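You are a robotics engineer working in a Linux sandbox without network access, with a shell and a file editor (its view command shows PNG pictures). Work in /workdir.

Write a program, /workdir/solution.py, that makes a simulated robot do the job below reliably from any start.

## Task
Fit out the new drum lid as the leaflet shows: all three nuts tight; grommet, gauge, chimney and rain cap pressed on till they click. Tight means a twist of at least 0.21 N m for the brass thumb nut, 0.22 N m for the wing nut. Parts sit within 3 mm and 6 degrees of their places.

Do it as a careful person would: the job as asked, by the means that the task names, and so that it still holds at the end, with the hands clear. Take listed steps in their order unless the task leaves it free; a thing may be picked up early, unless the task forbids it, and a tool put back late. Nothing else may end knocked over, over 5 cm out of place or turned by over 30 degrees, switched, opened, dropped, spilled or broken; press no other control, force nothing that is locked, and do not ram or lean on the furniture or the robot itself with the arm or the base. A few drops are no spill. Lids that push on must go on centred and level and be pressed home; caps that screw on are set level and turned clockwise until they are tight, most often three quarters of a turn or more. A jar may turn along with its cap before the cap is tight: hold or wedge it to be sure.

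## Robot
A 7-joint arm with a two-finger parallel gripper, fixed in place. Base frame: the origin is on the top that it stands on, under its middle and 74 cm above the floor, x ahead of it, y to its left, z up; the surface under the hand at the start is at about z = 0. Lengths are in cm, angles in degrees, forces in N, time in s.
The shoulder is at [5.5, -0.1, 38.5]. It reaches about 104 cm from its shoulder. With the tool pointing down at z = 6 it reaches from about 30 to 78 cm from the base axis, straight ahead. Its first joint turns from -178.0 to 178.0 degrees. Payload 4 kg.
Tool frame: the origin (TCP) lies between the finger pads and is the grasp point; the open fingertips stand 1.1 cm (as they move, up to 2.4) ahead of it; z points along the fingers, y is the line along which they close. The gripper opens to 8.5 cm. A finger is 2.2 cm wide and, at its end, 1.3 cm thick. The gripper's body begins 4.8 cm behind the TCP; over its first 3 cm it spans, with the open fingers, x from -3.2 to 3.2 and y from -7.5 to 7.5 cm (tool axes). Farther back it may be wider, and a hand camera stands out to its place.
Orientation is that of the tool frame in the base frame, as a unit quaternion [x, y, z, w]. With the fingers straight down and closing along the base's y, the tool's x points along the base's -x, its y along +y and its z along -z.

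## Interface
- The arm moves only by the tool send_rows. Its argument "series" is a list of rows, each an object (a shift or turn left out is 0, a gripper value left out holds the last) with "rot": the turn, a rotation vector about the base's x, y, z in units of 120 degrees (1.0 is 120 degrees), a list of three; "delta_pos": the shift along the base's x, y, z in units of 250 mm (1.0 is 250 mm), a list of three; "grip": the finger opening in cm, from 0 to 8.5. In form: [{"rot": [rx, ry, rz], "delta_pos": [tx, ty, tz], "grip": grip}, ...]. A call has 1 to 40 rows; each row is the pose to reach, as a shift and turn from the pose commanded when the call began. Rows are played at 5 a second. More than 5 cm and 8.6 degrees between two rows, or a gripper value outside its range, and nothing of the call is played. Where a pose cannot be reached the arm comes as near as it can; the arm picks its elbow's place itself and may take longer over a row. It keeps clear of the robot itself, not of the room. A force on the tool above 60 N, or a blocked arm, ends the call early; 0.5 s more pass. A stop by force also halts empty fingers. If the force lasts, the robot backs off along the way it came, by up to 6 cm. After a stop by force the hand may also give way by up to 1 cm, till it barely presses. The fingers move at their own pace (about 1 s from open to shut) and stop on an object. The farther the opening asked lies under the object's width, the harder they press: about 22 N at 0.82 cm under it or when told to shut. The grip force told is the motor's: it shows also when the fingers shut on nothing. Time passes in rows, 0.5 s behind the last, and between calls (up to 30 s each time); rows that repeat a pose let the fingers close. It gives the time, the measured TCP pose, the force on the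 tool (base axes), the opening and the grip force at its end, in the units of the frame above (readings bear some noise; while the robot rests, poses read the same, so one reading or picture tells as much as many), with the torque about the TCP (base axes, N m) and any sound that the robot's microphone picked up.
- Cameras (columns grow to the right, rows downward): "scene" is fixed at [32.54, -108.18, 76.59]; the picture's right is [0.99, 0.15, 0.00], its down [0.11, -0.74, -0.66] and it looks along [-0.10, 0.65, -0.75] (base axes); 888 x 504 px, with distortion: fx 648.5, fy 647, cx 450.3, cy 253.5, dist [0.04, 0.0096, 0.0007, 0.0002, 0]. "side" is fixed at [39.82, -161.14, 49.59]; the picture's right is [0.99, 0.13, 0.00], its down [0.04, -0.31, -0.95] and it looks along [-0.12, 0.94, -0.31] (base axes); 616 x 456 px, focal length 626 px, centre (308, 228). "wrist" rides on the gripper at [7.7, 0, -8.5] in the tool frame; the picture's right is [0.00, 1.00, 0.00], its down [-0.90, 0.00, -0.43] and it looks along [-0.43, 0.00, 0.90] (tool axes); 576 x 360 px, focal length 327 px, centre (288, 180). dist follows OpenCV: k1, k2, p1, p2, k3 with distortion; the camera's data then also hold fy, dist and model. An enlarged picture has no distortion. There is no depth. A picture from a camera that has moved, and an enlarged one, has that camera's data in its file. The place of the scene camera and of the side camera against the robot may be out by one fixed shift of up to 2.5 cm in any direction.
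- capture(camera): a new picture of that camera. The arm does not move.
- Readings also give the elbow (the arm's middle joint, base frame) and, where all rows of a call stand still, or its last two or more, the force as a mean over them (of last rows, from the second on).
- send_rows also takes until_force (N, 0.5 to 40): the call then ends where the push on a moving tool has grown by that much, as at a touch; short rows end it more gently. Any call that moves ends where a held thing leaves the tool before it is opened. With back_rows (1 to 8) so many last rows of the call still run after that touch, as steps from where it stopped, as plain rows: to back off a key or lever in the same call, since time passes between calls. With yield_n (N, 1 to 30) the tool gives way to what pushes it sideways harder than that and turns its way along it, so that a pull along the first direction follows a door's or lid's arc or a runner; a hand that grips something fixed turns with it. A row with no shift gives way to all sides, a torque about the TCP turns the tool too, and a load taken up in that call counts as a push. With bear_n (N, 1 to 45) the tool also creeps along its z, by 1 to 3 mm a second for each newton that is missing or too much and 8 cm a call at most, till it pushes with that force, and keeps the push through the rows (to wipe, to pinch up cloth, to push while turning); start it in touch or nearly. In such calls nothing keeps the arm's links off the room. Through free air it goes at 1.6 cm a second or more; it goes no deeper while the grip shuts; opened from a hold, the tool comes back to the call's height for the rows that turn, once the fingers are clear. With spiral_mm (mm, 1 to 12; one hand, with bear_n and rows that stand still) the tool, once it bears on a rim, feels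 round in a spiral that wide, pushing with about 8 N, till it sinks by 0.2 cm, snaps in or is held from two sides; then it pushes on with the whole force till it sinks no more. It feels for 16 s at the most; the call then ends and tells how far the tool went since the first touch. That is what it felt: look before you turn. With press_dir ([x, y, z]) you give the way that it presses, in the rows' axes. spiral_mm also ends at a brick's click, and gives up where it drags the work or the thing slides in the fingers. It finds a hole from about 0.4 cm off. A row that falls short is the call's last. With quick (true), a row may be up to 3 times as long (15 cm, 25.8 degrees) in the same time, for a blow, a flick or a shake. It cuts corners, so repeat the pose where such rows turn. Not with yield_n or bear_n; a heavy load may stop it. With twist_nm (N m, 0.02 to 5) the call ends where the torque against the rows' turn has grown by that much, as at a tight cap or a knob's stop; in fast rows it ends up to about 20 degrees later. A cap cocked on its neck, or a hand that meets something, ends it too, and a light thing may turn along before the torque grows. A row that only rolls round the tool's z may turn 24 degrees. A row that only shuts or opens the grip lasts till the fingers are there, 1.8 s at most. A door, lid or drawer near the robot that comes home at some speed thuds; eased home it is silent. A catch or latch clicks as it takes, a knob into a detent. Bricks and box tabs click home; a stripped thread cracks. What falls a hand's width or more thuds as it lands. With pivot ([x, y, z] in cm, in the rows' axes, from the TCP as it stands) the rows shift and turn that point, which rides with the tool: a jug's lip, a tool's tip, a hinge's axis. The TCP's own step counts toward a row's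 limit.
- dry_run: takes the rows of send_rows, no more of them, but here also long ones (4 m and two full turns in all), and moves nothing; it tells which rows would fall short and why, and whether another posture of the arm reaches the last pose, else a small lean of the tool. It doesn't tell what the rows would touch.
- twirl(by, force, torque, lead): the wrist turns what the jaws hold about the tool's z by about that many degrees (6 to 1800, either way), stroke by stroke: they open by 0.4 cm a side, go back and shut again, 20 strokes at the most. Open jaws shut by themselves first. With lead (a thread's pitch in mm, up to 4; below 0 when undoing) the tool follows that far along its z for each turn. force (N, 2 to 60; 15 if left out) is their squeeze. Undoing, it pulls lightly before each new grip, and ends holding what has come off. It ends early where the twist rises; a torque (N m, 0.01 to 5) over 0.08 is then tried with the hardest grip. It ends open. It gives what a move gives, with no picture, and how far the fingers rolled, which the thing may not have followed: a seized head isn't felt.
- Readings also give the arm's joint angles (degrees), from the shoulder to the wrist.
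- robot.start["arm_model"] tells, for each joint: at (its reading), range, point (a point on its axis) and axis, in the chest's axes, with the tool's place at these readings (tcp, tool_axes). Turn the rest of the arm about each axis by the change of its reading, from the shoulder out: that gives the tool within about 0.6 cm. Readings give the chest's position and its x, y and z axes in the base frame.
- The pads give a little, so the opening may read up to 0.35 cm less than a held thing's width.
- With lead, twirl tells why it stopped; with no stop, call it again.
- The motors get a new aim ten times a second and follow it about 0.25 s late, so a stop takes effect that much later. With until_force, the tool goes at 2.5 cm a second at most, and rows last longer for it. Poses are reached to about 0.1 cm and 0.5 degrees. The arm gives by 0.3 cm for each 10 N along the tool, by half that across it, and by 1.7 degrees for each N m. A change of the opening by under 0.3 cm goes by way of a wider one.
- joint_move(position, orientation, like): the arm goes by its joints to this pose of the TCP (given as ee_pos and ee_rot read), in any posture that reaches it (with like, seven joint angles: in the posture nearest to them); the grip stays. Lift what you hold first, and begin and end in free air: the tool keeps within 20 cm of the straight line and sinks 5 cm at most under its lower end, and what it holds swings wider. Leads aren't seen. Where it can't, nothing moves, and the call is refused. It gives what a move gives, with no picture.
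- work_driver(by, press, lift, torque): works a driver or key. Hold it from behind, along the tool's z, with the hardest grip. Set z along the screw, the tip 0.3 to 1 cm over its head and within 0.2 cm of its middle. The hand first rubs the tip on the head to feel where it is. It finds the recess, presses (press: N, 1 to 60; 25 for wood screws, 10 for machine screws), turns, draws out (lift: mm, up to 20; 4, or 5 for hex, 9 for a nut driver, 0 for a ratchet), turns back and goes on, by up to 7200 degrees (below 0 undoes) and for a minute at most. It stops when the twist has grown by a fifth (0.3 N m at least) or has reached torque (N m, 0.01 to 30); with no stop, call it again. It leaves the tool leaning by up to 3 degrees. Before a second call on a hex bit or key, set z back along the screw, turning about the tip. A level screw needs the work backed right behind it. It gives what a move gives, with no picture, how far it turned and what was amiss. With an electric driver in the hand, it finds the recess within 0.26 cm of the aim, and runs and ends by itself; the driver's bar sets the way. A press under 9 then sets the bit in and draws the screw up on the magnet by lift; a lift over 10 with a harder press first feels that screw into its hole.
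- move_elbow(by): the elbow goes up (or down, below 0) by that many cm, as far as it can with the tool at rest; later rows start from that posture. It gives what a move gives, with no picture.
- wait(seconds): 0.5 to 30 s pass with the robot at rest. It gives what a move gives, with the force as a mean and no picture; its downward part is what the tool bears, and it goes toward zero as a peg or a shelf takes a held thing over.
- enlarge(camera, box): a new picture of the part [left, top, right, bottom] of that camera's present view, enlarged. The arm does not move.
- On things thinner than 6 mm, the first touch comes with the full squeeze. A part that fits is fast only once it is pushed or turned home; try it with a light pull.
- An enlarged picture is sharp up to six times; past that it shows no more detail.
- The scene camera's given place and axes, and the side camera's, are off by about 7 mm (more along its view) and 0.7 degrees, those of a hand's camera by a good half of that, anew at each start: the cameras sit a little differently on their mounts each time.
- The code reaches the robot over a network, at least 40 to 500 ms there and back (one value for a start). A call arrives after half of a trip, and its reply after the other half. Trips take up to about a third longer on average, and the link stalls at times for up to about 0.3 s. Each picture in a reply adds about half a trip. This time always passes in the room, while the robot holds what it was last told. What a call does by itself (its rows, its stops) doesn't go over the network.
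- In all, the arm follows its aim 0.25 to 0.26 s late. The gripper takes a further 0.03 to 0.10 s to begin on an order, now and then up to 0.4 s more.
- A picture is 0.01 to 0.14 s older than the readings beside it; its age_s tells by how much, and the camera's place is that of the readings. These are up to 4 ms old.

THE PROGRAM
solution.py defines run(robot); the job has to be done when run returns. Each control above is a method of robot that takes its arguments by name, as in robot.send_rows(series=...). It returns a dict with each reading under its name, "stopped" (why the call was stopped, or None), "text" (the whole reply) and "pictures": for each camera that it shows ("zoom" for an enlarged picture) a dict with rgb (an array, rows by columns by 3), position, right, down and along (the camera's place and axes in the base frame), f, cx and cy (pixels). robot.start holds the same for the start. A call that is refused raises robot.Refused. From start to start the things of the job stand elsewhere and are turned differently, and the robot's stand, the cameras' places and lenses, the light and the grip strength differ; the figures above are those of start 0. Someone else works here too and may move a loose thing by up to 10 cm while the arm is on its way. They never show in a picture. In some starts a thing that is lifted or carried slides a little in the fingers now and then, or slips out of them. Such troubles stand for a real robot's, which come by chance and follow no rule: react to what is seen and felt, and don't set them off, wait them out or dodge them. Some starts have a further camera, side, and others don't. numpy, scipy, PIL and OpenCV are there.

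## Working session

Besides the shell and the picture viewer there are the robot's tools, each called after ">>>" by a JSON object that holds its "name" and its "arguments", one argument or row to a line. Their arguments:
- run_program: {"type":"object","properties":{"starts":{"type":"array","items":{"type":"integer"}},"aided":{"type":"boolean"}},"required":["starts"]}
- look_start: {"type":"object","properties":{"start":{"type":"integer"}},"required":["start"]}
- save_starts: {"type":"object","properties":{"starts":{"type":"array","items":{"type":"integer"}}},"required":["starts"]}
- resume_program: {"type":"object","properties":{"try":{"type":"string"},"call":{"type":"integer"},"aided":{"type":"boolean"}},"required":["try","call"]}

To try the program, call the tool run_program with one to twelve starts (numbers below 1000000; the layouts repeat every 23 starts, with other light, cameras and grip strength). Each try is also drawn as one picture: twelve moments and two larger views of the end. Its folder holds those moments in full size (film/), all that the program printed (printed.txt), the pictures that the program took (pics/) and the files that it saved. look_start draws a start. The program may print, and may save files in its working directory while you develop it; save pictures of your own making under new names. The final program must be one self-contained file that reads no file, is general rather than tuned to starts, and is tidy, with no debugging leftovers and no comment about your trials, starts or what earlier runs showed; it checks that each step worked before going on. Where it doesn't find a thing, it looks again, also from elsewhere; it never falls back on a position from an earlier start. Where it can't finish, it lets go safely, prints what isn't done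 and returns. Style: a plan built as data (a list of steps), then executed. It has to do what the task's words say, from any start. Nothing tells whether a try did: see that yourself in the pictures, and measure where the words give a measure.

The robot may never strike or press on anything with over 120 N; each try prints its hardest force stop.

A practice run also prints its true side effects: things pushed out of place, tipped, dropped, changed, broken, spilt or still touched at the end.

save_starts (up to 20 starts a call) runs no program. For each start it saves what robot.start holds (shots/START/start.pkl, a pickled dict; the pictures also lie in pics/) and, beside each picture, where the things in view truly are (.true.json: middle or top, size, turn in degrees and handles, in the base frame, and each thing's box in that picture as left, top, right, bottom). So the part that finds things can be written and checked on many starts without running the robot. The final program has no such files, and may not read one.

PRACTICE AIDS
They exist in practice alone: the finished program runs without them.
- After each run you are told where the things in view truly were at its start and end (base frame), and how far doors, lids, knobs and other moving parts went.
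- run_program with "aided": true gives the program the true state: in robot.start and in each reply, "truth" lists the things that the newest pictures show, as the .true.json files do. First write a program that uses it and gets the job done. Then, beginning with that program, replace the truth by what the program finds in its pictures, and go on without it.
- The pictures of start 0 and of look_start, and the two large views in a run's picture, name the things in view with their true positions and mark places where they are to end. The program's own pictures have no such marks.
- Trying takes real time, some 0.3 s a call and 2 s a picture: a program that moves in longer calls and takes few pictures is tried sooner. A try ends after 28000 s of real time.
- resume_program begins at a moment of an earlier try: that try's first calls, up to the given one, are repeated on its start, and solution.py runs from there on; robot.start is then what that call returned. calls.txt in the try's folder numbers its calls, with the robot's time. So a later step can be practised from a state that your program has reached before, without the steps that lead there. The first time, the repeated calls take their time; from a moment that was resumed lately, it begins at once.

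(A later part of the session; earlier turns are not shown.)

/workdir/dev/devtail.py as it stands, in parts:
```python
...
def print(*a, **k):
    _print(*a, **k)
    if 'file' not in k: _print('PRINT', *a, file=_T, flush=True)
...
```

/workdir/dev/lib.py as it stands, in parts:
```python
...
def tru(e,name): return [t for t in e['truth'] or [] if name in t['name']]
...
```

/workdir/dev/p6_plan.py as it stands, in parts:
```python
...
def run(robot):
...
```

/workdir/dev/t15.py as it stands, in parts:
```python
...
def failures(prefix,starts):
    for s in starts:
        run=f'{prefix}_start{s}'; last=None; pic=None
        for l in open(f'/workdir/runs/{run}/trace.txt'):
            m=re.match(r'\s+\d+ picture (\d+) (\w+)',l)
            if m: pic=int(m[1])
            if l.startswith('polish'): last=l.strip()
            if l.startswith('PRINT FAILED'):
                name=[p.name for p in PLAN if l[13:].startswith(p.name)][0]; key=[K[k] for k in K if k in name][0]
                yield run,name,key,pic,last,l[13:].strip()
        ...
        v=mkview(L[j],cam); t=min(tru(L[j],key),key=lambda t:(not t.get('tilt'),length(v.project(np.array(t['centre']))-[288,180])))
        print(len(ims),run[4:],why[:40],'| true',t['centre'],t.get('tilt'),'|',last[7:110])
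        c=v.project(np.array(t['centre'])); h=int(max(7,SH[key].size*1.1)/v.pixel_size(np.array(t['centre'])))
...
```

```bash
cd /workdir/runs; awk '/^===== gauge/{f=1} /^===== chimney/{f=0} f' 022_start47/trace.txt | cut -c1-260 | head -70
```

```text
===== gauge t 1472.1 call 766
    767 send 16 t 1476.8 [50.46, -58.05, 15.78] F [0.27, -0.24, 0.16] [0.0, 0.0, -0.02] g 8.48 0.0 [-56, 65, -8, 44, 7, 61, 1]  
    768 picture 124 zoom
    769 send 7 t 1479.0 [56.93, -52.03, 15.92] F [0.18, 0.04, 0.04] [0.03, -0.02, 0.0] g 8.48 0.1 [-48, 64, -6, 46, 7, 60, -6]  
    770 picture 125 zoom
recognise gauge q 0.72 [ 53.8  -55.15   1.37] tilt 0.0 yaw -45.1 | true-est [-0.    0.05  0.08] tilt 0 yaw -45.0 [1.1s]
best square lean 8 slants 8/8 w 4.60 hand [-0.17 -0.1   6.93] cost 0.53 pick [69.19  5.32 60.98 37.98] place [33.65 48.93  8.08 97.99] target [ 23.73 -32.37   1.5 ] tilt 0 yaw -46 [0.2s]
    771 send 10 t 1483.6 [53.58, -55.1, 11.58] F [-0.35, -0.02, -0.31] [0.01, 0.01, -0.01] g 5.98 0.1 [-56, 72, -18, 38, 13, 65, 31]  
    772 picture 126 zoom
refine gauge [0.1, 0.1, 0.1] q 0.64 moved [0.   0.   0.02] [0. 0. 0.] [ 53.8  -55.14   1.39] tilt 0.0 yaw -45.1 | true-est [-0.    0.04  0.06] tilt 0 yaw -45.0
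refine gauge [0.2, 0.2, 0.2] q 0.64 moved [-0.  0.  0.] [0.   0.   0.03] [ 53.8  -55.14   1.37] tilt 0.0 yaw -45.0 | true-est [0.   0.04 0.08] tilt 0 yaw -45.0
    773 send 2 t 1485.0 [53.58, -55.09, 11.57] F [0.1, -0.7, 0.0] [-0.01, -0.01, 0.0] g 5.98 0.0 [-56, 72, -18, 38, 13, 65, 31]  
    774 send 7 until=5.0 t 1487.0 [53.6, -55.09, 8.85] F [-0.5, 1.0, 0.4] [-0.03, -0.02, -0.01] g 5.98 0.1 [-56, 74, -17, 39, 13, 62, 31]  
    775 send 6 until=2.5 t 1488.8 [53.61, -55.09, 8.42] F [-0.4, -0.5, 0.1] [-0.02, 0.0, -0.01] g 5.98 0.0 [-56, 74, -17, 39, 13, 62, 31]  
    776 send 2 t 1490.2 [53.61, -55.1, 8.43] F [-0.08, 0.05, 0.04] [-0.01, -0.05, -0.02] g 4.68 38.3 [-56, 74, -17, 39, 13, 62, 31]  
    777 send 8 t 1492.4 [53.68, -55.26, 12.37] F [0.1, -0.3, -0.4] [0.01, -0.02, -0.01] g 5.47 0.1 [-56, 71, -17, 37, 13, 66, 32]  
DROP at [ 53.68 -55.26  12.37]
PRINT gauge: dropped on purpose; trying again
    778 send 2 t 1493.6 [53.69, -55.25, 12.36] F [-0.03, 0.19, -0.03] [0.02, 0.03, -0.02] g 6.95 0.0 [-56, 71, -17, 37, 13, 66, 32]  
    779 send 3 t 1495.0 [53.43, -55.1, 14.24] F [-1.1, 0.1, -0.9] [-0.01, 0.01, 0.0] g 6.95 0.0 [-56, 70, -17, 38, 12, 67, 32]  
    780 send 1 t 1496.0 [53.27, -55.14, 15.06] F [0.1, -0.2, -0.4] [0.02, -0.01, 0.03] g 6.95 0.0 [-56, 69, -17, 38, 12, 68, 32]  
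    781 send 9 t 1498.5 [50.42, -58.0, 20.0] F [-0.17, -0.13, 0.13] [-0.01, 0.04, -0.03] g 8.53 0.0 [-56, 63, -9, 41, 8, 66, 1]  
    782 picture 127 zoom
    783 send 7 t 1500.6 [56.94, -52.06, 20.07] F [-0.14, 0.42, 0.05] [-0.02, -0.01, -0.03] g 8.53 0.1 [-48, 62, -8, 43, 8, 65, -7]  
    784 picture 128 zoom
recognise gauge q 0.18 [ 53.87 -55.31   5.42] tilt 0.0 yaw -42.8 | true-est [-0.17  0.11 -3.97] tilt 0 yaw -40.0 [0.2s]
scan 103 postures [2.1s]
pin_down gauge 0.50 [ 53.7 -55.1   9.3] t180; 0.38 [ 52.7 -53.9   4.9] t32; 0.32 [ 53.3 -55.9   9.2] t161; | true-est [-0.01 -0.06 -4.75] tilt 0 yaw -40.0 [5.1s]
recognise gauge q 0.49 [ 53.7  -55.13  12.28] tilt 180.0 yaw 149.6 | true-est [ 0.   -0.07 -4.73] tilt 0 yaw -40.0 [1.2s]
best none [0.0s]
best square lean 132 slants 48/42 w 4.60 hand [ 0.76 -0.76  4.54] cost 3.20 pick [ 66.4   57.81  60.51 -63.2 ] place [  67.68   41.94   73.5  -126.34] target [ 37.09 -56.16   3.3 ] tilt 90 yaw 72 [1.0s]
best square lean 132 slants 48/42 w 4.60 hand [ 0.76 -0.76  4.54] cost 3.20 pick [ 66.4   57.81  60.51 -63.2 ] place [  67.68   41.94   73.5  -126.34] target [ 37.09 -56.16   3.3 ] tilt 90 yaw 72 [1.0s]
    785 send 27 t 1518.5 [52.71, -55.42, 12.02] F [0.25, 0.05, -0.32] [-0.01, 0.01, -0.01] g 6.06 0.1 [-74, 74, -17, 52, -39, 56, -72]  
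    786 picture 129 zoom
refine gauge [0.1, 0.1, 0.1] q 0.45 moved [-0.05 -0.05  0.06] [0. 0. 0.] [ 53.65 -55.18  12.34] tilt 180.0 yaw 149.6 | true-est [ 0.05 -0.02 -4.79] tilt 0 yaw -40.0
refine gauge [0.2, 0.2, 0.2] q 0.44 moved [ 0.01 -0.    0.03] [-0.  0.  0.] [ 53.71 -55.14  12.31] tilt 180.0 yaw 149.6 | true-est [-0.01 -0.06 -4.76] tilt 0 yaw -40.0
    787 send 2 t 1519.8 [52.71, -55.43, 12.04] F [0.0, 0.4, 0.1] [0.02, -0.02, 0.04] g 6.06 0.0 [-74, 74, -17, 52, -39, 56, -72]  
    788 send 9 until=5.0 t 1522.3 [52.6, -55.39, 8.35] F [0.9, -0.7, 1.2] [-0.02, -0.02, -0.01] g 6.06 0.0 [-75, 78, -17, 51, -39, 55, -70]  
    789 send 6 until=2.5 t 1524.1 [52.65, -55.35, 7.79] F [0.0, -0.4, -0.1] [-0.01, 0.0, -0.01] g 6.06 0.0 [-74, 79, -17, 50, -39, 55, -70]  
    790 send 2 t 1525.5 [52.68, -55.39, 7.87] F [-0.27, 0.15, 1.38] [-0.03, -0.03, -0.01] g 4.67 37.8 [-74, 78, -17, 50, -39, 55, -70]  
    791 send 5 until=8.0 t 1527.1 [52.73, -55.3, 9.32] F [-0.5, -0.2, -0.2] [-0.04, -0.02, -0.01] g 4.67 38.1 [-74, 77, -17, 51, -39, 55, -71]  
    792 send 23 t 1532.4 [34.77, -58.89, 8.44] F [15.83, -7.21, 17.19] [-0.42, -0.09, 0.15] g 4.67 37.3 [-34, 79, 37, 48, 4, 67, -109]  
    793 send 7 until=4.0 t 1533.5 [34.77, -58.99, 8.37] F [-0.1, -1.4, -3.4] [0.02, 0.1, 0.0] g 4.67 37.1 [-34, 79, 38, 48, 4, 68, -109]  row 2: FORCE by as much as was asked; th
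    794 send 2 t 1534.7 [34.79, -58.87, 8.41] F [-0.01, -0.47, -0.51] [-0.02, -0.01, 0.03] g 6.16 0.1 [-34, 79, 38, 48, 4, 67, -109]  
    795 send 3 t 1535.9 [35.99, -58.28, 9.84] F [0.3, 0.3, 0.6] [0.05, 0.0, 0.02] g 6.16 0.1 [-33, 78, 38, 47, 4, 70, -109]  
    796 send 24 t 1541.5 [31.96, -59.99, 25.14] F [0.35, 0.24, 0.16] [-0.01, 0.03, 0.04] g 8.49 0.1 [-71, 47, -6, 64, 3, 59, 3]  
    797 picture 130 wrist
    798 send 7 t 1543.8 [40.31, -55.55, 25.14] F [0.03, -0.17, -0.43] [0.0, 0.0, -0.01] g 8.49 0.1 [-61, 47, -5, 64, 4, 59, -6]  
    799 picture 131 wrist
scan 103 postures [65.7s]
pin_down gauge 0.56 [ 34.1 -59.6   4.5] t0; 0.50 [ 33.4 -59.2   4.6] t16; 0.48 [ 33.7 -59.2   4.5] t10; | true-est [-0.1   0.02 -0.04] tilt 0 yaw -28.0 [3.9s]
    800 send 7 t 1575.9 [38.31, -57.57, 16.24] F [-0.12, 0.05, -0.54] [0.02, -0.02, 0.0] g 8.49 0.1 [-63, 54, -4, 68, 4, 49, -6]  
    801 picture 132 zoom
    802 send 7 t 1578.1 [30.26, -61.55, 16.16] F [-0.27, 0.0, 0.11] [-0.02, 0.03, 0.01] g 8.49 0.0 [-72, 54, -6, 68, 5, 48, 1]  
    803 picture 133 zoom
recognise gauge q 0.77 [ 34.07 -59.62   1.39] tilt 0.0 yaw -28.1 | true-est [-0.07  0.02  0.06] tilt 0 yaw -28.0 [1.0s]
best square lean 0 slants 0/0 w 4.60 hand [0.   0.   6.94] cost 0.00 pick [65.68  0.   59.48 36.24] place [36.74  0.   15.63 14.26] target [ 23.73 -32.37   1.5 ] tilt 0 yaw -46 [0.1s]
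    804 send 10 t 1582.4 [34.18, -59.66, 11.34] F [0.14, 0.05, 0.31] [0.01, 0.0, 0.02] g 6.03 0.1 [-70, 66, -13, 51, 13, 64, 30]  
    805 picture 134 zoom
refine gauge [0.1, 0.1, 0.1] q 0.74 moved [-0.03  0.   -0.05] [0. 0. 0.] [ 34.04 -59.62   1.34] tilt 0.0 yaw -28.1 | true-est [-0.04  0.02  0.11] tilt 0 yaw -28.0
refine gauge [0.2, 0.2, 0.2] q 0.70 moved [-0. -0. -0.] [0.   0.   0.53] [ 34.07 -59.62   1.39] tilt 0.0 yaw -27.6 | true-est [-0.07  0.02  0.06] tilt 0 yaw -28.0
    806 send 2 t 1583.7 [34.2, -59.67, 11.22] F [-0.9, 0.8, -0.5] [-0.01, -0.01, -0.03] g 6.03 0.1 [-70, 66, -13, 51, 13, 64, 31]  
    807 send 6 until=5.0 t 1585.5 [34.17, -59.58, 8.75] F [0.5, 0.6, 0.4] [0.03, 0.02, 0.0] g 6.03 0.2 [-70, 67, -13, 53, 13, 61, 31]  
    808 send 6 until=2.5 t 1587.4 [34.21, -59.67, 8.33] F [-0.5, 0.0, 0.1] [-0.02, 0.0, -0.01] g 6.03 0.1 [-70, 68, -12, 52, 13, 61, 31]  
    809 send 2 t 1588.8 [34.21, -59.68, 8.36] F [-0.21, 0.14, 0.06] [0.01, -0.01, 0.0] g 4.7 38.0 [-70, 68, -12, 52, 13, 61, 31]  
    810 send 5 until=8.0 t 1590.4 [34.18, -59.68, 9.9] F [-0.2, 0.6, 0.8] [-0.02, 0.0, -0.01] g 4.7 37.9 [-70, 66, -13, 52, 13, 62, 31]  
    811 send 14 t 1592.7 [31.94, -47.91, 15.95] F [1.0, -1.0, 0.0] [0.21, 0.08, 0.04] g 4.6 36.3 [-70, 42, -11, 98, 10, 28, 15]  row 9: the arm was blocked; the commande
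PRINT gauge: the arm was stopped: stopped in row 9: the arm was blocked; the commanded pose is now the measured one; trying again
    812 send 9 t 1595.2 [34.18, -59.65, 10.05] F [-1.85, 0.35, -4.23] [0.02, 0.22, 0.0] g 4.6 36.4 [-70, 66, -12, 54, 13, 61, 30]  
    813 send 4 until=4.0 t 1596.3 [34.23, -59.63, 10.0] F [-1.3, 0.6, -3.0] [-0.03, 0.11, 0.0] g 4.6 36.1 [-70, 66, -12, 54, 13, 61, 30]  row 3: FORCE by as much as was asked; th
```

```bash
cd /workdir/dev; export OMP_NUM_THREADS=1; sed -i "s/startswith('polish')/startswith('recognise')/" t15.py; cat data.py; python3 t15.py 022 47,48,49,51,52,54,55,57,73 2>&1 | tail -30
```

```text
import pickle, glob, numpy as np, os
from PIL import Image
def load(run):
    log=pickle.load(open(f'/workdir/runs/{run}/log.pkl','rb'))
    if 'rgb' in log[0]['pic']: return log
    fs=[f for f in sorted(glob.glob(f'/workdir/runs/{run}/pics/*.png'),key=lambda f:int(os.path.basename(f).split('_')[0])) if not os.path.basename(f).startswith('000_')]
    assert len(fs)>=len(log),(len(fs),len(log))
    for e,f in zip(log,fs):
        e['file']=f; e['pic']['rgb']=np.array(Image.open(f).convert('RGB'))
    return log
0 start49 rain cap too many attempts at the rain c | true [15.2, -22.2, 12.3] 0 | se cap q 0.79 [ 15.16 -22.08  10.22] tilt 0.0 yaw -43.6 | true-est [ 0.04 -0.12  0.08] tilt 0 yaw 33.0 
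1 start52 rain cap too many attempts at the rain c | true [15.8, -23.9, 12.3] 0 | se cap q 0.62 [ 15.72 -23.93  10.24] tilt 0.0 yaw -46.3 | true-est [0.08 0.03 0.06] tilt 0 yaw -49.0 [0
Traceback (most recent call last):
  File "/workdir/dev/t15.py", line 19, in <module>
    j=max(i for i in range(pic+1) if L[i]['tag']==name and tru(L[i],key));
ValueError: max() iterable argument is empty
```

```bash
cd /workdir/runs; for s in 46 50 53 55; do echo == $s; grep -o '^[a-z_]* .*\[[0-9.]*s\]$' 022_start$s/trace.txt | awk '{t=$NF; gsub(/[\[\]s]/,"",t); k=$1; if(k=="scan") k=k" "$2; a[k]+=t; n[k]++} END{for(k in a) printf "%s n=%d %.0fs; ", k, n[k], a[k]; print ""}'; done; grep -h '^end t' 020_start*/printed.txt
```

```text
== 46
calibrate n=1 1s; scan 1 n=12 13s; scan 432 n=3 232s; scan 61 n=22 565s; sink n=23 0s; best n=29 17s; pin_down n=62 187s; scan 36 n=4 32s; measure_leaflet n=1 2s; draw_up n=3 0s; scan 103 n=19 519s; scan 12 n=3 12s; scan 420 n=3 149s; check_hold n=24 29s; recognise n=71 31s; 
== 50
calibrate n=1 1s; scan 1 n=11 11s; scan 432 n=2 226s; scan 61 n=5 79s; sink n=11 0s; best n=39 11s; pin_down n=32 81s; scan 36 n=4 31s; measure_leaflet n=1 2s; draw_up n=3 0s; scan 103 n=9 286s; scan 12 n=2 8s; scan 420 n=3 151s; check_hold n=12 12s; recognise n=49 22s; 
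== 53
calibrate n=1 1s; scan 1 n=11 10s; scan 432 n=2 223s; scan 61 n=6 77s; sink n=11 0s; best n=40 11s; pin_down n=40 109s; scan 36 n=4 29s; measure_leaflet n=1 2s; draw_up n=3 0s; scan 103 n=13 641s; scan 12 n=2 7s; scan 420 n=6 209s; check_hold n=14 14s; recognise n=56 26s; 
== 55
calibrate n=1 1s; scan 1 n=10 9s; scan 432 n=1 112s; scan 61 n=6 70s; sink n=9 0s; best n=29 22s; pin_down n=35 95s; scan 36 n=4 27s; measure_leaflet n=1 2s; draw_up n=3 0s; scan 103 n=14 424s; scan 12 n=2 8s; scan 420 n=2 141s; check_hold n=12 12s; recognise n=45 18s; 
end t 1192.8 calls 531 cpu 444
end t 2023.8 calls 879 cpu 922
end t 1660.6 calls 662 cpu 450
end t 2385.5 calls 1004 cpu 916
end t 2564.1 calls 876 cpu 2486
end t 4651.6 calls 2359 cpu 1958
end t 1843.8 calls 796 cpu 725
end t 2055.6 calls 811 cpu 1479
end t 1173.9 calls 483 cpu 438
end t 1876.7 calls 587 cpu 1635
end t 2891.2 calls 991 cpu 1857
end t 4364.8 calls 2369 cpu 543
```

```bash
cd /workdir/dev; export OMP_NUM_THREADS=1; python3 - <<'E'
import re
s=open('t15.py').read()
s=s.replace("j=max(i for i in range(pic+1) if L[i]['tag']==name and tru(L[i],key)); ","js=[i for i in range(pic+1) if L[i]['tag']==name and tru(L[i],key)]\n        if not js: print('--',run,why,'never in view'); continue\n        j=js[-1]")
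s=s.replace("print(len(ims),run[4:],why[:40],","print(len(ims),run[4:],'pic',j,'of',pic,'n',len(js),why[:40],")
s=s.replace("last[7:110]","last[10:110]")
open('t15.py','w').write(s)
E
python3 t15.py 022 47,48,49,51,52,54,55,57,73 2>&1 | tail -30
```

```text
0 start49 pic 170 of 170 n 49 rain cap too many attempts at the rain c | true [15.2, -22.2, 12.3] 0 | cap q 0.79 [ 15.16 -22.08  10.22] tilt 0.0 yaw -43.6 | true-est [ 0.04 -0.12  0.08] tilt 0 yaw 33.0 
1 start52 pic 240 of 240 n 50 rain cap too many attempts at the rain c | true [15.8, -23.9, 12.3] 0 | cap q 0.62 [ 15.72 -23.93  10.24] tilt 0.0 yaw -46.3 | true-est [0.08 0.03 0.06] tilt 0 yaw -49.0 [0
-- 022_start54 rain cap the part was not found never in view
2 start57 pic 234 of 234 n 52 rain cap the part was not found | true [44.4, -49.0, 3.8] 87 | cap q 0.43 [ 46.07 -47.76   3.44] tilt 86.5 yaw -142.7 | true-est [-0.08 -0.03  0.24] tilt 87 yaw 12
3 start47 pic 224 of 224 n 40 chimney the part was not found | true [20.2, -38.0, 4.5] 0 | chimney q 0.12 [ -2.27 -54.45   3.12] tilt 41.1 yaw 28.9 | true-est [20.53 15.21 -1.26] tilt 0 yaw -
4 start49 pic 85 of 85 n 7 damper disc a part lies where the hand c | true [29.9, -48.6, 1.7] 0 | disc q 0.76 [ 29.87 -48.53   0.82] tilt 0.0 yaw -47.8 | true-est [ 0.03 -0.07  0.23] tilt 0 yaw -48.
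5 start47 pic 184 of 184 n 61 gauge too many attempts at the gauge fai | true [35.5, -58.0, 1.8] 56 | gauge q 0.47 [ 38.12 -56.67   0.36] tilt 61.3 yaw 75.1 | true-est [-0.27 -0.05 -0.02] tilt 56 yaw 91
6 start48 pic 174 of 174 n 37 gauge the part was not found | true [59.0, -36.8, 1.3] 66 | gauge q 0.11 [ 31.83 -82.35  -1.21] tilt 0.0 yaw -167.3 | true-est [27.17 45.55 -0.54] tilt 66 yaw -
7 start49 pic 109 of 109 n 7 gauge a part lies where the hand cannot  | true [49.6, -39.4, 1.3] 66 | gauge q 0.67 [ 48.28 -36.92  -0.14] tilt 65.1 yaw 143.6 | true-est [ 0.07 -0.01  0.16] tilt 66 yaw 1
8 start51 pic 170 of 170 n 39 gauge the part was not found | true [43.1, -36.3, 3.7] 133 | gauge q 0.21 [  6.69 -35.35   0.41] tilt 33.2 yaw -49.5 | true-est [35.09  0.08  0.73] tilt 133 yaw 
9 start52 pic 157 of 157 n 37 gauge the part was not found | true [59.3, -37.9, 1.3] 66 | gauge q 0.15 [ 28.99 -84.18  -0.6 ] tilt 69.8 yaw 52.7 | true-est [28.71 43.91  0.84] tilt 66 yaw -2
10 start54 pic 201 of 201 n 45 gauge the part was not found | true [65.3, -41.3, 1.3] 66 | gauge q 0.12 [ 28.56 -83.65   5.7 ] tilt 137.2 yaw -155.9 | true-est [34.85 41.5  -2.16] tilt 66 yaw
11 start73 pic 225 of 225 n 53 gauge the part was not found | true [47.7, -42.0, 3.7] 158 | gauge q 0.28 [-1.59 -7.26  9.52] tilt 132.9 yaw 85.6 | true-est [ 49.28 -32.5   -3.74] tilt 158 yaw 
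12 start55 pic 117 of 117 n 7 grommet a part lies where the hand canno | true [41.5, -47.1, 2.0] 180 | grommet q 0.81 [ 41.54 -47.11   2.92] tilt 180.0 yaw 0.0 | true-est [-0.04  0.01  0.08] tilt 180 yaw
13 start54 pic 64 of 64 n 31 handle bar the part was not found | true [28.4, -63.3, 8.8] 90 | handle q 0.13 [ 32.61 -57.85   5.81] tilt 97.8 yaw 55.1 | true-est [-4.79 -4.91  3.1 ] tilt 90 yaw 4
14 start48 pic 117 of 117 n 25 washer the part was not found | true [21.0, -37.1, -73.8] 0 | washer q 0.01 [  6.38 -38.08   3.88] tilt 86.4 yaw 132.8 | true-est [ 14.76   0.83 -77.69] tilt 0 ya
15 start57 pic 143 of 143 n 54 wing nut too many attempts at the wing n | true [33.8, -53.4, 1.7] 90 | wing q 0.51 [ 34.91 -53.03   1.67] tilt 91.5 yaw -82.0 | true-est [-0.08  0.    0.06] tilt 90 yaw 11
```

View /tmp/a.png

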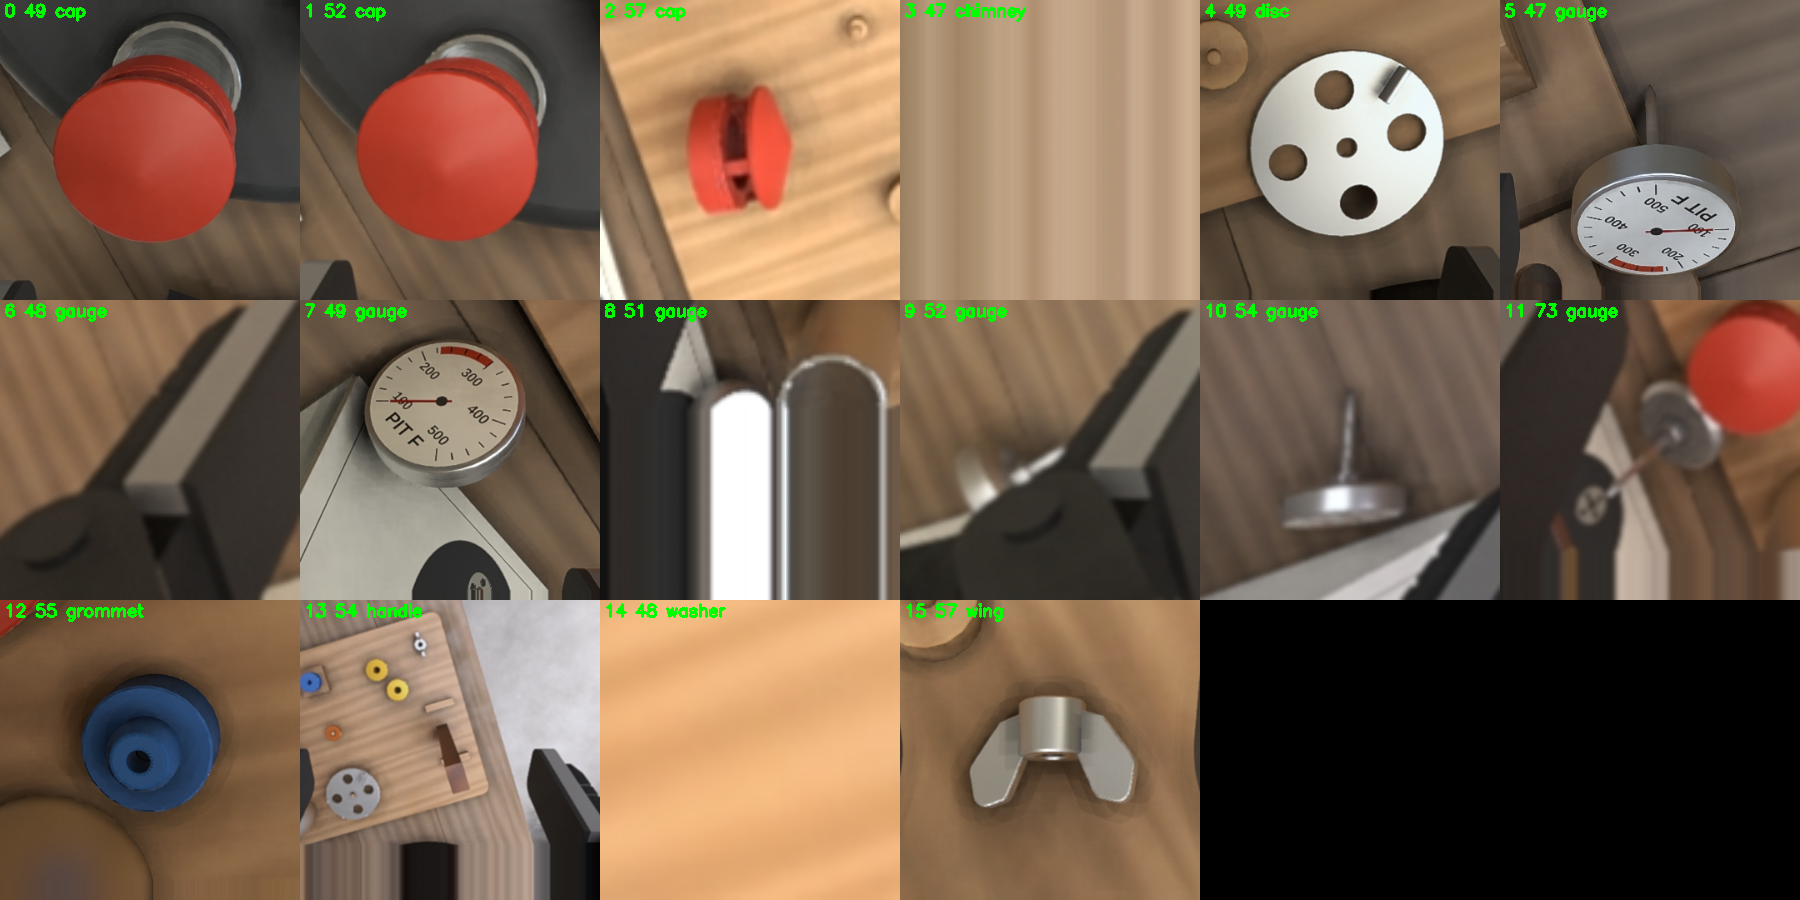

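```bash
cd /workdir/runs; for d in 01[0-9]_start* 02[0-2]_start*; do [ -f $d/trace.txt ] && grep -B2 'PRINT.*slipped' $d/trace.txt | awk -v d=$d '{a[NR%3]=$0} /slipped/{print d, substr($0,7,18), "|", substr(a[(NR+1)%3],1,62), "|", substr(a[(NR+2)%3],1,62), substr(a[(NR+2)%3],length(a[(NR+2)%3])-45)}'; done | cut -c1-250 | head -50
```

```text
013_start7 second spacer: the |     50 send 2 t 152.2 [31.88, -57.29, 4.48] F [-0.28, 0.2, -0. |     51 send 8 until=12.0 t 154.5 [31.9, -57.3, 7.08] F [0.1, -  41]  row 8: the held thing left the tool; the
013_start7 first thumb nut: t |     123 send 8 until=12.0 t 320.7 [36.43, -61.93, 6.93] F [0.8 |     124 send 18 t 323.4 [23.59, -45.02, 12.45] F [0.7, 0.2, -0  33]  row 10: the held thing left the tool; th
013_start7 wing nut: the part |     445 send 2 t 960.2 [37.07, -71.82, 3.65] F [-0.41, -0.37,  |     446 send 6 until=12.0 t 962.2 [37.1, -71.75, 5.73] F [0.4, ] g 0.03 22.6 [-74, 79, -18, 33, 13, 54, 21]  
019_start4 wing nut: the part |     457 send 6 until=8.0 t 907.5 [37.02, -71.73, 5.73] F [0.4, |     458 send 19 t 910.4 [21.25, -53.78, 9.37] F [-0.4, -0.9, -  56]  row 11: the held thing left the tool; th
019_start5 first thumb nut: t |     114 send 8 until=8.0 t 258.4 [36.34, -61.92, 6.78] F [1.2, |     115 send 18 t 260.9 [22.59, -43.99, 12.05] F [0.1, -1.1, 1  36]  row 10: the held thing left the tool; th
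019_start7 first spacer: the  |     25 send 8 until=8.0 t 96.3 [28.27, -54.05, 7.89] F [0.0, - |     26 send 14 t 98.8 [18.05, -38.87, 15.31] F [-0.3, 0.6, -0. -36]  row 9: the held thing left the tool; the
019_start8 grommet: the part  |     556 send 6 until=8.0 t 1191.3 [47.66, -60.78, 7.13] F [-0. |     557 send 16 t 1194.3 [31.73, -41.48, 10.09] F [-0.6, -0.1, -68]  row 11: the held thing left the tool; th
020_start0 second spacer: the |     91 send 8 until=8.0 t 220.6 [31.13, -56.16, 7.63] F [0.4,  |     92 send 12 t 223.0 [19.49, -38.67, 15.06] F [-0.4, -1.0, - , 5]  row 10: the held thing left the tool; th
020_start7 first spacer: the  |     24 send 2 t 93.1 [28.27, -54.05, 4.41] F [-0.02, 0.41, 0.0 |     25 send 9 until=8.0 t 95.9 [28.3, -54.05, 7.9] F [0.0, -0. -34]  row 9: the held thing left the tool; the
020_start7 handle bar: the pa |     109 send 4 until=8.0 t 284.4 [28.6, -63.34, 5.55] F [-0.4, |     110 send 15 t 286.6 [22.42, -49.73, 10.94] F [0.9, -1.8, 2  -4]  row 7: the held thing left the tool; the
020_start7 washer: the part s |     194 send 2 t 520.0 [10.61, -38.98, 7.2] F [0.34, -0.23, 0. |     195 send 10 until=8.0 t 523.0 [10.61, -38.96, 11.34] F [0. -79]  row 10: the held thing left the tool; th
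020_start8 damper disc: the p |     443 send 2 t 1004.8 [36.1, -49.47, 3.45] F [-0.15, 0.22, 1 |     444 send 17 until=8.0 t 1010.1 [36.08, -49.42, 11.19] F [0 -47]  row 17: the held thing left the tool; th
022_start46 second thumb nut:  |     331 send 2 t 837.0 [40.99, -66.13, 3.86] F [0.1, 0.07, -0. |     332 send 5 until=8.0 t 839.0 [41.02, -66.19, 5.76] F [0.7, 0.02] g 0.2 1.2 [-59, 75, 2, 40, 6, 55, -34]  
022_start48 damper disc: the p |     449 send 2 t 949.5 [34.65, -48.81, 4.27] F [-1.86, -0.26,  |     450 send 16 until=8.0 t 950.7 [34.76, -48.69, 4.99] F [-0. , 1]  row 4: the held thing left the tool; the
022_start57 wing nut: the part |     618 send 2 t 1547.9 [33.05, -58.49, 3.65] F [-0.47, 0.24,  |     619 send 6 until=8.0 t 1549.3 [33.12, -58.47, 3.77] F [0.4 110]  row 2: FORCE by as much as was asked; th
022_start57 wing nut: the part |     677 send 2 t 1797.3 [28.54, -54.11, 3.42] F [-0.35, 0.2, 2 |     678 send 6 until=8.0 t 1799.0 [28.67, -53.86, 3.92] F [0.1 -48]  row 4: the held thing left the tool; the
022_start57 wing nut: the part |     701 send 7 until=8.0 t 1901.6 [35.0, -51.17, 6.23] F [0.6, |     702 send 13 t 1904.3 [35.28, -56.72, 5.97] F [-1.0, -0.2,  -58]  row 9: the held thing left the tool; the
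022_start57 wing nut: the part |     720 send 1 t 1987.7 [32.81, -54.06, 6.14] F [0.4, -0.4, 0. |     721 send 18 t 1988.9 [32.88, -54.04, 6.15] F [0.0, 0.5, 0. -56]  row 1: the held thing left the tool; the
022_start57 wing nut: the part |     737 send 2 t 2070.0 [32.44, -53.91, 3.45] F [-0.8, 0.52, 2 |     738 send 7 until=8.0 t 2071.8 [32.45, -53.88, 4.39] F [0.1  98]  row 4: the held thing left the tool; the
```

```bash
cd /workdir/runs; cat > /workdir/dev/sec.sh <<'E'
#!/bin/bash
# sec.sh run "step" : compact trace of one step
awk -v s="===== $2" 'index($0,"=====")==1{f=(index($0,s)==1)} f' /workdir/runs/$1/trace.txt | grep -v ' picture \|^scan' | sed -E 's/\] \[-?[0-9.]+, -?[0-9.]+, -?[0-9.]+\] g/] g/; s/\[-?[0-9]+(, -?[0-9]+){6}\]//; s/^ +//; s/ t [0-9.]+//' | cut -c1-${3:-170}
E
chmod +x /workdir/dev/sec.sh; /workdir/dev/sec.sh 022_start73 grommet | tail -32
```

```text
917 send 7 [27.79, -28.35, 28.81] F [0.44, 0.04, -0.14] g 8.53 0.0   
pin_down grommet 0.73 [ 24.2 -31.6   4.9] t0; 0.73 [ 24.2 -31.6   4.9] t0; 0.73 [ 24.2 -31.6   4.9] t0; | true-est [ 0.04 -0.01  0.03] tilt 0 yaw -6.0 [2.4s]
919 send 8 [28.31, -29.96, 16.49] F [0.01, 0.01, -0.53] g 8.53 0.1   
921 send 7 [20.53, -34.38, 16.51] F [-0.27, -0.33, 0.04] g 8.53 0.0   
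recognise grommet q 0.85 [ 24.17 -31.57   3.77] tilt 0.0 yaw -52.3 | true-est [ 0.03 -0.03  0.13] tilt 0 yaw -6.0 [0.5s]
best square lean 4 slants 4/4 w 2.60 hand [ 0.12 -0.07  3.35] cost 0.27 pick [ 38.05   4.38  19.19 -16.91] place [ 38.05   4.78  19.04 -18.36] target [ 24.13 -31.63   3.7
923 send 10 [24.26, -31.7, 12.28] F [-0.4, 0.1, 0.1] g 4.0 0.0   
refine grommet [0.1, 0.1, 0.1] q 0.79 moved [ 0.01 -0.    0.  ] [0. 0. 0.] [ 24.17 -31.58   3.77] tilt 0.0 yaw -52.3 | true-est [ 0.03 -0.02  0.13] tilt 0 yaw -6.0
refine grommet [0.2, 0.2, 0.2] q 0.78 moved [ 0. -0.  0.] [0. 0. 0.] [ 24.17 -31.57   3.77] tilt 0.0 yaw -52.3 | true-est [ 0.03 -0.03  0.13] tilt 0 yaw -6.0
925 send 2 [24.26, -31.71, 12.29] F [-0.2, -0.9, -0.2] g 4.0 0.1   
926 send 11 until=5.0 [24.18, -31.79, 7.54] F [1.2, -0.2, -0.1] g 4.0 0.0   
927 send 5 until=2.5 [24.17, -31.74, 6.98] F [-0.4, 0.0, -0.2] g 4.0 0.0   
928 send 2 [24.19, -31.75, 6.99] F [0.58, 0.22, -0.32] g 2.53 19.6   
929 send 12 until=8.0 [24.16, -31.72, 12.36] F [0.1, 0.4, 0.6] g 2.53 20.4   
930 send 4 [24.09, -31.69, 10.29] F [0.9, -0.2, -0.8] g 2.53 19.6   
refine grommet [0.05, 0.03, 0.05] q 0.73 moved [-0.06  0.02 -0.04] [0.32 0.06 0.  ] [ 24.01 -31.5    7.04] tilt 0.3 yaw -54.0 | true-est [ 0.09 -0.09  0.16] tilt 0 yaw -7
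check_hold held [0.03 0.06 3.26] [ 24.01 -31.5    7.04] tilt 0.3 yaw -54.0 | true-est [ 0.09 -0.09  0.16] tilt 0 yaw -7.0 [1.1s]
refine new drum lid [0.4, 0.4, 0] q 0.57 moved [ 0.05 -0.01 -0.  ] [ 0.    0.   -0.04] [ 14.72 -33.71  -0.  ] tilt 0.0 yaw -39.4 | true-est [0.08 0.01 0.05] tilt 0 yaw -4
933 send 4 [24.3, -31.75, 8.09] F [-0.4, -1.0, 0.7] g 2.53 19.7   
934 send 2 [24.3, -31.77, 8.11] F [0.1, 0.0, 0.4] g 2.53 19.7   
935 send 2 [24.2, -31.83, 8.07] F [-0.2, 0.2, 0.8] g 2.53 19.2   
936 send 13 until=4.0 [24.27, -31.85, 7.37] F [0.3, 0.3, 0.0] g 2.53 20.2   row 11: FORCE by as much as was asked; t
937 send 3 [24.27, -31.85, 7.38] F [-0.09, 0.44, 0.24] g 2.53 20.1   
938 send 6 until=4.0 [24.27, -31.85, 7.37] F [-0.5, 0.8, 1.1] g 2.53 19.7   row 4: FORCE by as much as was asked; th
sink left 0.42 of 0.80 [0.0s]
939 send 22 until=8.0 [24.27, -31.8, 6.96] F [-0.8, 1.4, 0.4] g 2.53 19.4  snap row 9: FORCE by as much as was asked; th
940 send 2 [24.18, -31.85, 6.94] F [0.09, 0.2, 0.03] g 3.98 0.0  pop 
941 send 3 [24.27, -32.02, 8.97] F [0.8, -0.2, 0.0] g 3.98 0.1   
942 send 2 [24.09, -31.94, 13.04] F [0.0, 0.2, -0.5] g 3.98 0.0   
943 send 10 [20.87, -34.49, 16.39] F [-0.42, -0.05, 0.21] g 8.52 0.1   
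945 send 7 [28.44, -30.07, 16.35] F [0.25, 0.32, -0.1] g 8.52 0.0   
recognise grommet q 0.81 [ 24.19 -31.66   3.85] tilt 0.0 yaw -54.3 | true-est [ 0.01 -0.04  0.05] tilt 0 yaw -10.0 [0.6s]
```

```bash
cd /workdir/runs; /workdir/dev/sec.sh 022_start57 "wing nut" 215 | grep -v '^[0-9]* send [0-9]* \[.* g 8.[45]\|^refine wing \[0.1\|pin_down\|best none' | uniq | head -75
```

```text
===== wing nut call 536
recognise wing q 0.61 [ 37.55 -72.11   0.91] tilt 0.0 yaw -44.6 | true-est [-0.05  0.01  0.09] tilt 0 yaw -45.0 [1.2s]
best square lean 16 slants 16/16 w 1.45 hand [-0.55  0.    2.7 ] cost 2.44 pick [70.58  8.12 52.65 28.15] place [ 35.88  60.45  18.28 140.64] target [  8.86 -38.24   5.19] tilt 0 yaw -17 [0.2s]
541 send 9 [36.96, -71.75, 7.84] F [0.0, -0.25, 0.12] g 2.85 0.0   
refine wing [0.2, 0.2, 0.2] q 0.57 moved [-0.01 -0.   -0.06] [ 0.    0.   -0.05] [ 37.54 -72.11   0.93] tilt 0.0 yaw -44.7 | true-est [-0.04  0.01  0.07] tilt 0 yaw -45.0
543 send 2 [37.05, -71.73, 7.82] F [0.6, -0.1, 0.5] g 2.85 0.1   
544 send 9 until=5.0 [37.14, -71.72, 4.11] F [0.3, -0.6, 0.6] g 2.85 0.1   
545 send 6 until=2.5 [37.16, -71.69, 3.62] F [-0.7, 0.5, -0.7] g 2.85 0.0   
546 send 2 [37.16, -71.7, 3.64] F [-0.06, -0.13, -0.35] g 1.48 44.5   
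547 send 6 until=8.0 [37.13, -71.68, 5.66] F [0.1, 0.0, 0.1] g 1.48 44.2   
548 send 20 [8.32, -38.07, 12.12] F [-0.03, 0.1, 0.13] g 2.17 0.1   
DROP at [  8.32 -38.07  12.12]
PRINT wing nut: dropped on purpose; trying again
549 send 2 [8.32, -38.07, 12.12] F [0.31, 0.08, 0.06] g 3.56 0.1   
550 send 3 [7.72, -37.92, 14.06] F [-0.7, -0.4, -0.4] g 3.56 0.2   
recognise wing q 0.37 [  8.62 -41.97   5.99] tilt 84.3 yaw -15.3 | true-est [-0.22  0.58 -0.6 ] tilt 104 yaw 16.0 [1.2s]
recognise wing q 0.52 [  8.2  -39.28   5.77] tilt 105.3 yaw 8.2 | true-est [-0.07 -0.03  0.02] tilt 104 yaw 16.0 [1.0s]
best pinch lean 69 slants 36/49 w 3.74 hand [0.44 1.95 1.72] cost 14.46 pick [59.34  6.72 76.8   7.53] place [ 67.25  45.68  78.34 134.19] target [ 31.25 -54.99   1.23] tilt 20 yaw 128 [0.5s]
559 send 12 [9.05, -41.32, 11.1] F [0.17, -0.17, 0.43] g 5.12 0.1   
refine wing [0.2, 0.2, 0.2] q 0.52 moved [-0.01  0.   -0.03] [-0.21  0.55  0.16] [  8.19 -39.28   5.75] tilt 105.3 yaw 8.8 | true-est [-0.07 -0.03  0.04] tilt 104 yaw 16.0
561 send 2 [8.96, -41.36, 11.12] F [0.5, -0.1, 0.9] g 5.12 0.1   
562 send 8 until=5.0 [9.02, -41.3, 7.72] F [0.7, -0.9, 0.6] g 5.12 0.0   
563 send 6 until=2.5 [8.91, -41.2, 7.19] F [0.3, -0.1, -1.3] g 5.12 0.1   
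564 send 2 [8.89, -41.42, 7.52] F [-0.15, -0.76, 4.47] g 1.4 44.8   
565 send 2 [8.9, -41.42, 7.53] F [0.02, -0.03, 0.19] g 5.2 0.1   
PRINT wing nut: the fingers missed the part; trying again
566 send 2 [8.96, -41.26, 11.14] F [-0.9, 0.0, -0.6] g 5.2 0.1   
recognise wing q 0.25 [  8.29 -39.29   6.32] tilt 109.5 yaw -7.7 | true-est [-0.25  0.67  0.35] tilt 64 yaw 54.0 [0.2s]
recognise wing q 0.47 [  8.48 -39.64   6.2 ] tilt 117.1 yaw 90.7 | true-est [ 0.07 -0.92  0.6 ] tilt 64 yaw 54.0 [1.0s]
best pinch lean 117 slants 0/27 w 3.01 hand [ 1.82 -0.99  0.72] cost 12.90 pick [38.15  0.   16.4  73.51] place [65.56 29.87 63.12  6.4 ] target [ 33.45 -58.14   2.9 ] tilt 90 yaw -145 [0.5s]
571 send 15 [7.55, -38.29, 11.29] F [0.13, 0.03, -0.14] g 4.51 0.1   
refine wing [0.2, 0.2, 0.2] q 0.43 moved [-0.01 -0.02  0.07] [-0.14  0.9  -0.47] [  8.47 -39.66   6.27] tilt 117.1 yaw 89.7 | true-est [ 0.08 -0.91  0.53] tilt 64 yaw 54.0
573 send 2 [7.57, -38.3, 11.3] F [-0.4, 0.3, 0.0] g 4.51 0.0   
574 send 8 until=5.0 [7.55, -38.26, 8.18] F [-1.0, -0.3, -0.1] g 4.51 0.0   
575 send 6 until=2.5 [7.41, -38.22, 7.62] F [0.3, -0.8, 0.0] g 4.51 0.1   
576 send 2 [7.27, -38.43, 7.96] F [-2.29, -1.32, 4.6] g 0.0 35.5   
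577 send 2 [7.26, -38.42, 8.01] F [0.05, -0.15, 0.26] g 4.35 0.0   
PRINT wing nut: the fingers missed the part; trying again
578 send 2 [7.49, -38.2, 11.26] F [-0.1, -0.2, 0.4] g 4.35 0.1   
recognise wing q 0.20 [  8.46 -39.64   6.25] tilt 129.3 yaw 91.0 | true-est [ 1.27 -0.81 -0.05] tilt 111 yaw -23.0 [0.2s]
recognise wing q 0.50 [ 10.21 -38.58   5.97] tilt 110.7 yaw 156.9 | true-est [-0.13 -0.06 -0.08] tilt 111 yaw -23.0 [1.0s]
best square lean 96 slants 15/6 w 3.80 hand [-0.   -2.21  1.97] cost 6.90 pick [ 47.84  10.09  42.18 -13.73] place [ 64.52   7.46  53.55 -96.56] target [ 35.42 -57.15   1.72] tilt 90 yaw 117 [0.4s]
583 send 10 [9.29, -40.92, 11.05] F [0.0, -0.2, 0.24] g 5.22 0.0   
refine wing [0.2, 0.2, 0.2] q 0.49 moved [ 0.    0.02 -0.07] [-0.21 -0.54 -0.22] [ 10.21 -38.56   5.91] tilt 110.7 yaw 156.3 | true-est [-0.13 -0.08 -0.02] tilt 111 yaw -23.0
585 send 2 [9.18, -40.92, 11.09] F [0.3, -0.2, -0.4] g 5.22 0.1   
586 send 8 until=5.0 [9.14, -40.87, 7.78] F [0.0, -0.5, 0.3] g 5.22 0.0   
587 send 6 until=2.5 [9.14, -40.95, 7.28] F [-0.3, 0.1, 0.3] g 5.22 0.1   
588 send 2 [8.79, -41.45, 7.76] F [-1.72, -1.02, 4.94] g 0.81 44.8   
589 send 2 [8.8, -41.42, 7.72] F [-1.02, -0.19, 0.49] g 5.29 0.1   
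PRINT wing nut: the fingers missed the part; trying again
590 send 2 [9.07, -41.0, 10.82] F [-0.8, 0.0, 0.1] g 5.29 0.0   
recognise wing q 0.29 [ 10.26 -38.63   6.12] tilt 106.3 yaw 169.7 | true-est [ 0.27 -0.17 -0.31] tilt 90 yaw -48.0 [0.2s]
recognise wing q 0.55 [ 11.17 -38.99   5.55] tilt 93.3 yaw 148.7 | true-est [-0.15 -0.08  0.02] tilt 90 yaw -48.0 [1.1s]
best pinch lean 93 slants 0/3 w 3.16 hand [-0.46 -1.78  0.52] cost 12.25 pick [40.39  0.   18.88 78.28] place [65.52  4.09 54.88 40.55] target [ 35.42 -57.15   1.73] tilt 90 yaw 100 [1.3s]
best pinch lean 93 slants 0/3 w 3.16 hand [-0.46 -1.78  0.52] cost 12.25 pick [40.39  0.   18.88 78.28] place [65.52  4.09 54.88 40.55] target [ 35.42 -57.15   1.73] tilt 90 yaw 100 [1.5s]
595 send 17 [11.42, -40.09, 10.88] F [0.0, -0.3, 0.8] g 4.53 0.1   
refine wing [0.2, 0.2, 0.2] q 0.56 moved [-0.   -0.02  0.07] [-0.15 -0.13 -0.01] [ 11.17 -39.01   5.61] tilt 93.3 yaw 148.5 | true-est [-0.15 -0.06 -0.05] tilt 90 yaw -48.0
597 send 2 [11.4, -40.1, 11.01] F [0.4, -0.4, 0.0] g 4.53 0.1   
598 send 8 until=5.0 [11.38, -40.09, 7.58] F [-1.3, 0.1, -0.2] g 4.53 0.0   
599 send 6 until=2.5 [11.42, -40.02, 7.15] F [-0.4, 0.5, -0.7] g 4.53 0.0   
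600 send 2 [11.39, -40.07, 7.19] F [0.72, -0.63, 1.09] g 3.15 44.7   
601 send 10 until=8.0 [11.36, -39.98, 11.18] F [0.1, 0.2, 0.1] g 3.15 44.7   
602 send 14 [35.17, -58.25, 5.37] F [0.27, -0.38, -0.25] g 3.15 44.8   
603 send 6 until=4.0 [35.48, -58.25, 3.75] F [0.6, -0.1, -0.6] g 3.15 44.8   
604 send 16 until=2.5 [35.41, -58.18, 3.47] F [0.4, 0.1, 0.6] g 3.15 44.6   row 6: FORCE by as much as was asked; th
605 send 2 [35.41, -58.18, 3.46] F [0.02, -0.13, 0.07] g 4.51 0.2   
606 send 4 [35.54, -58.11, 5.48] F [-0.7, -0.1, -0.8] g 4.51 0.1   
607 send 1 [35.51, -58.25, 6.86] F [-0.2, 0.4, 0.4] g 4.51 0.1   
recognise wing q 0.52 [ 35.36 -57.11   1.73] tilt 91.5 yaw -47.6 | true-est [-0.09 -0.06 -0.  ] tilt 90 yaw -61.0 [1.0s]
recognise wing q 0.52 [ 35.36 -57.11   1.73] tilt 91.5 yaw -47.5 | true-est [-0.09 -0.06 -0.  ] tilt 90 yaw -61.0 [0.9s]
best pinch lean 43 slants 48/43 w 3.72 hand [-0.38  1.55  2.55] cost 15.23 pick [ 71.06  43.55  85.63 125.8 ] place [ 63.93  43.07  69.7  -43.64] target [ 30.87 -52.71   0.99] tilt 0 yaw 102 [0.6s]
612 send 24 [33.11, -58.31, 6.66] F [0.03, -0.1, 0.01] g 5.07 0.1   
refine wing [0.2, 0.2, 0.2] q 0.50 moved [-0.01 -0.   -0.06] [2.2  1.2  0.06] [ 35.35 -57.11   1.69] tilt 91.5 yaw -45.1 | true-est [-0.08 -0.06  0.04] tilt 90 yaw -61.0
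614 send 2 [33.15, -58.36, 6.69] F [0.3, -0.3, -0.3] g 5.07 0.0   
615 send 7 until=5.0 [33.21, -58.47, 3.68] F [0.2, -0.5, 0.2] g 5.07 0.0   
```

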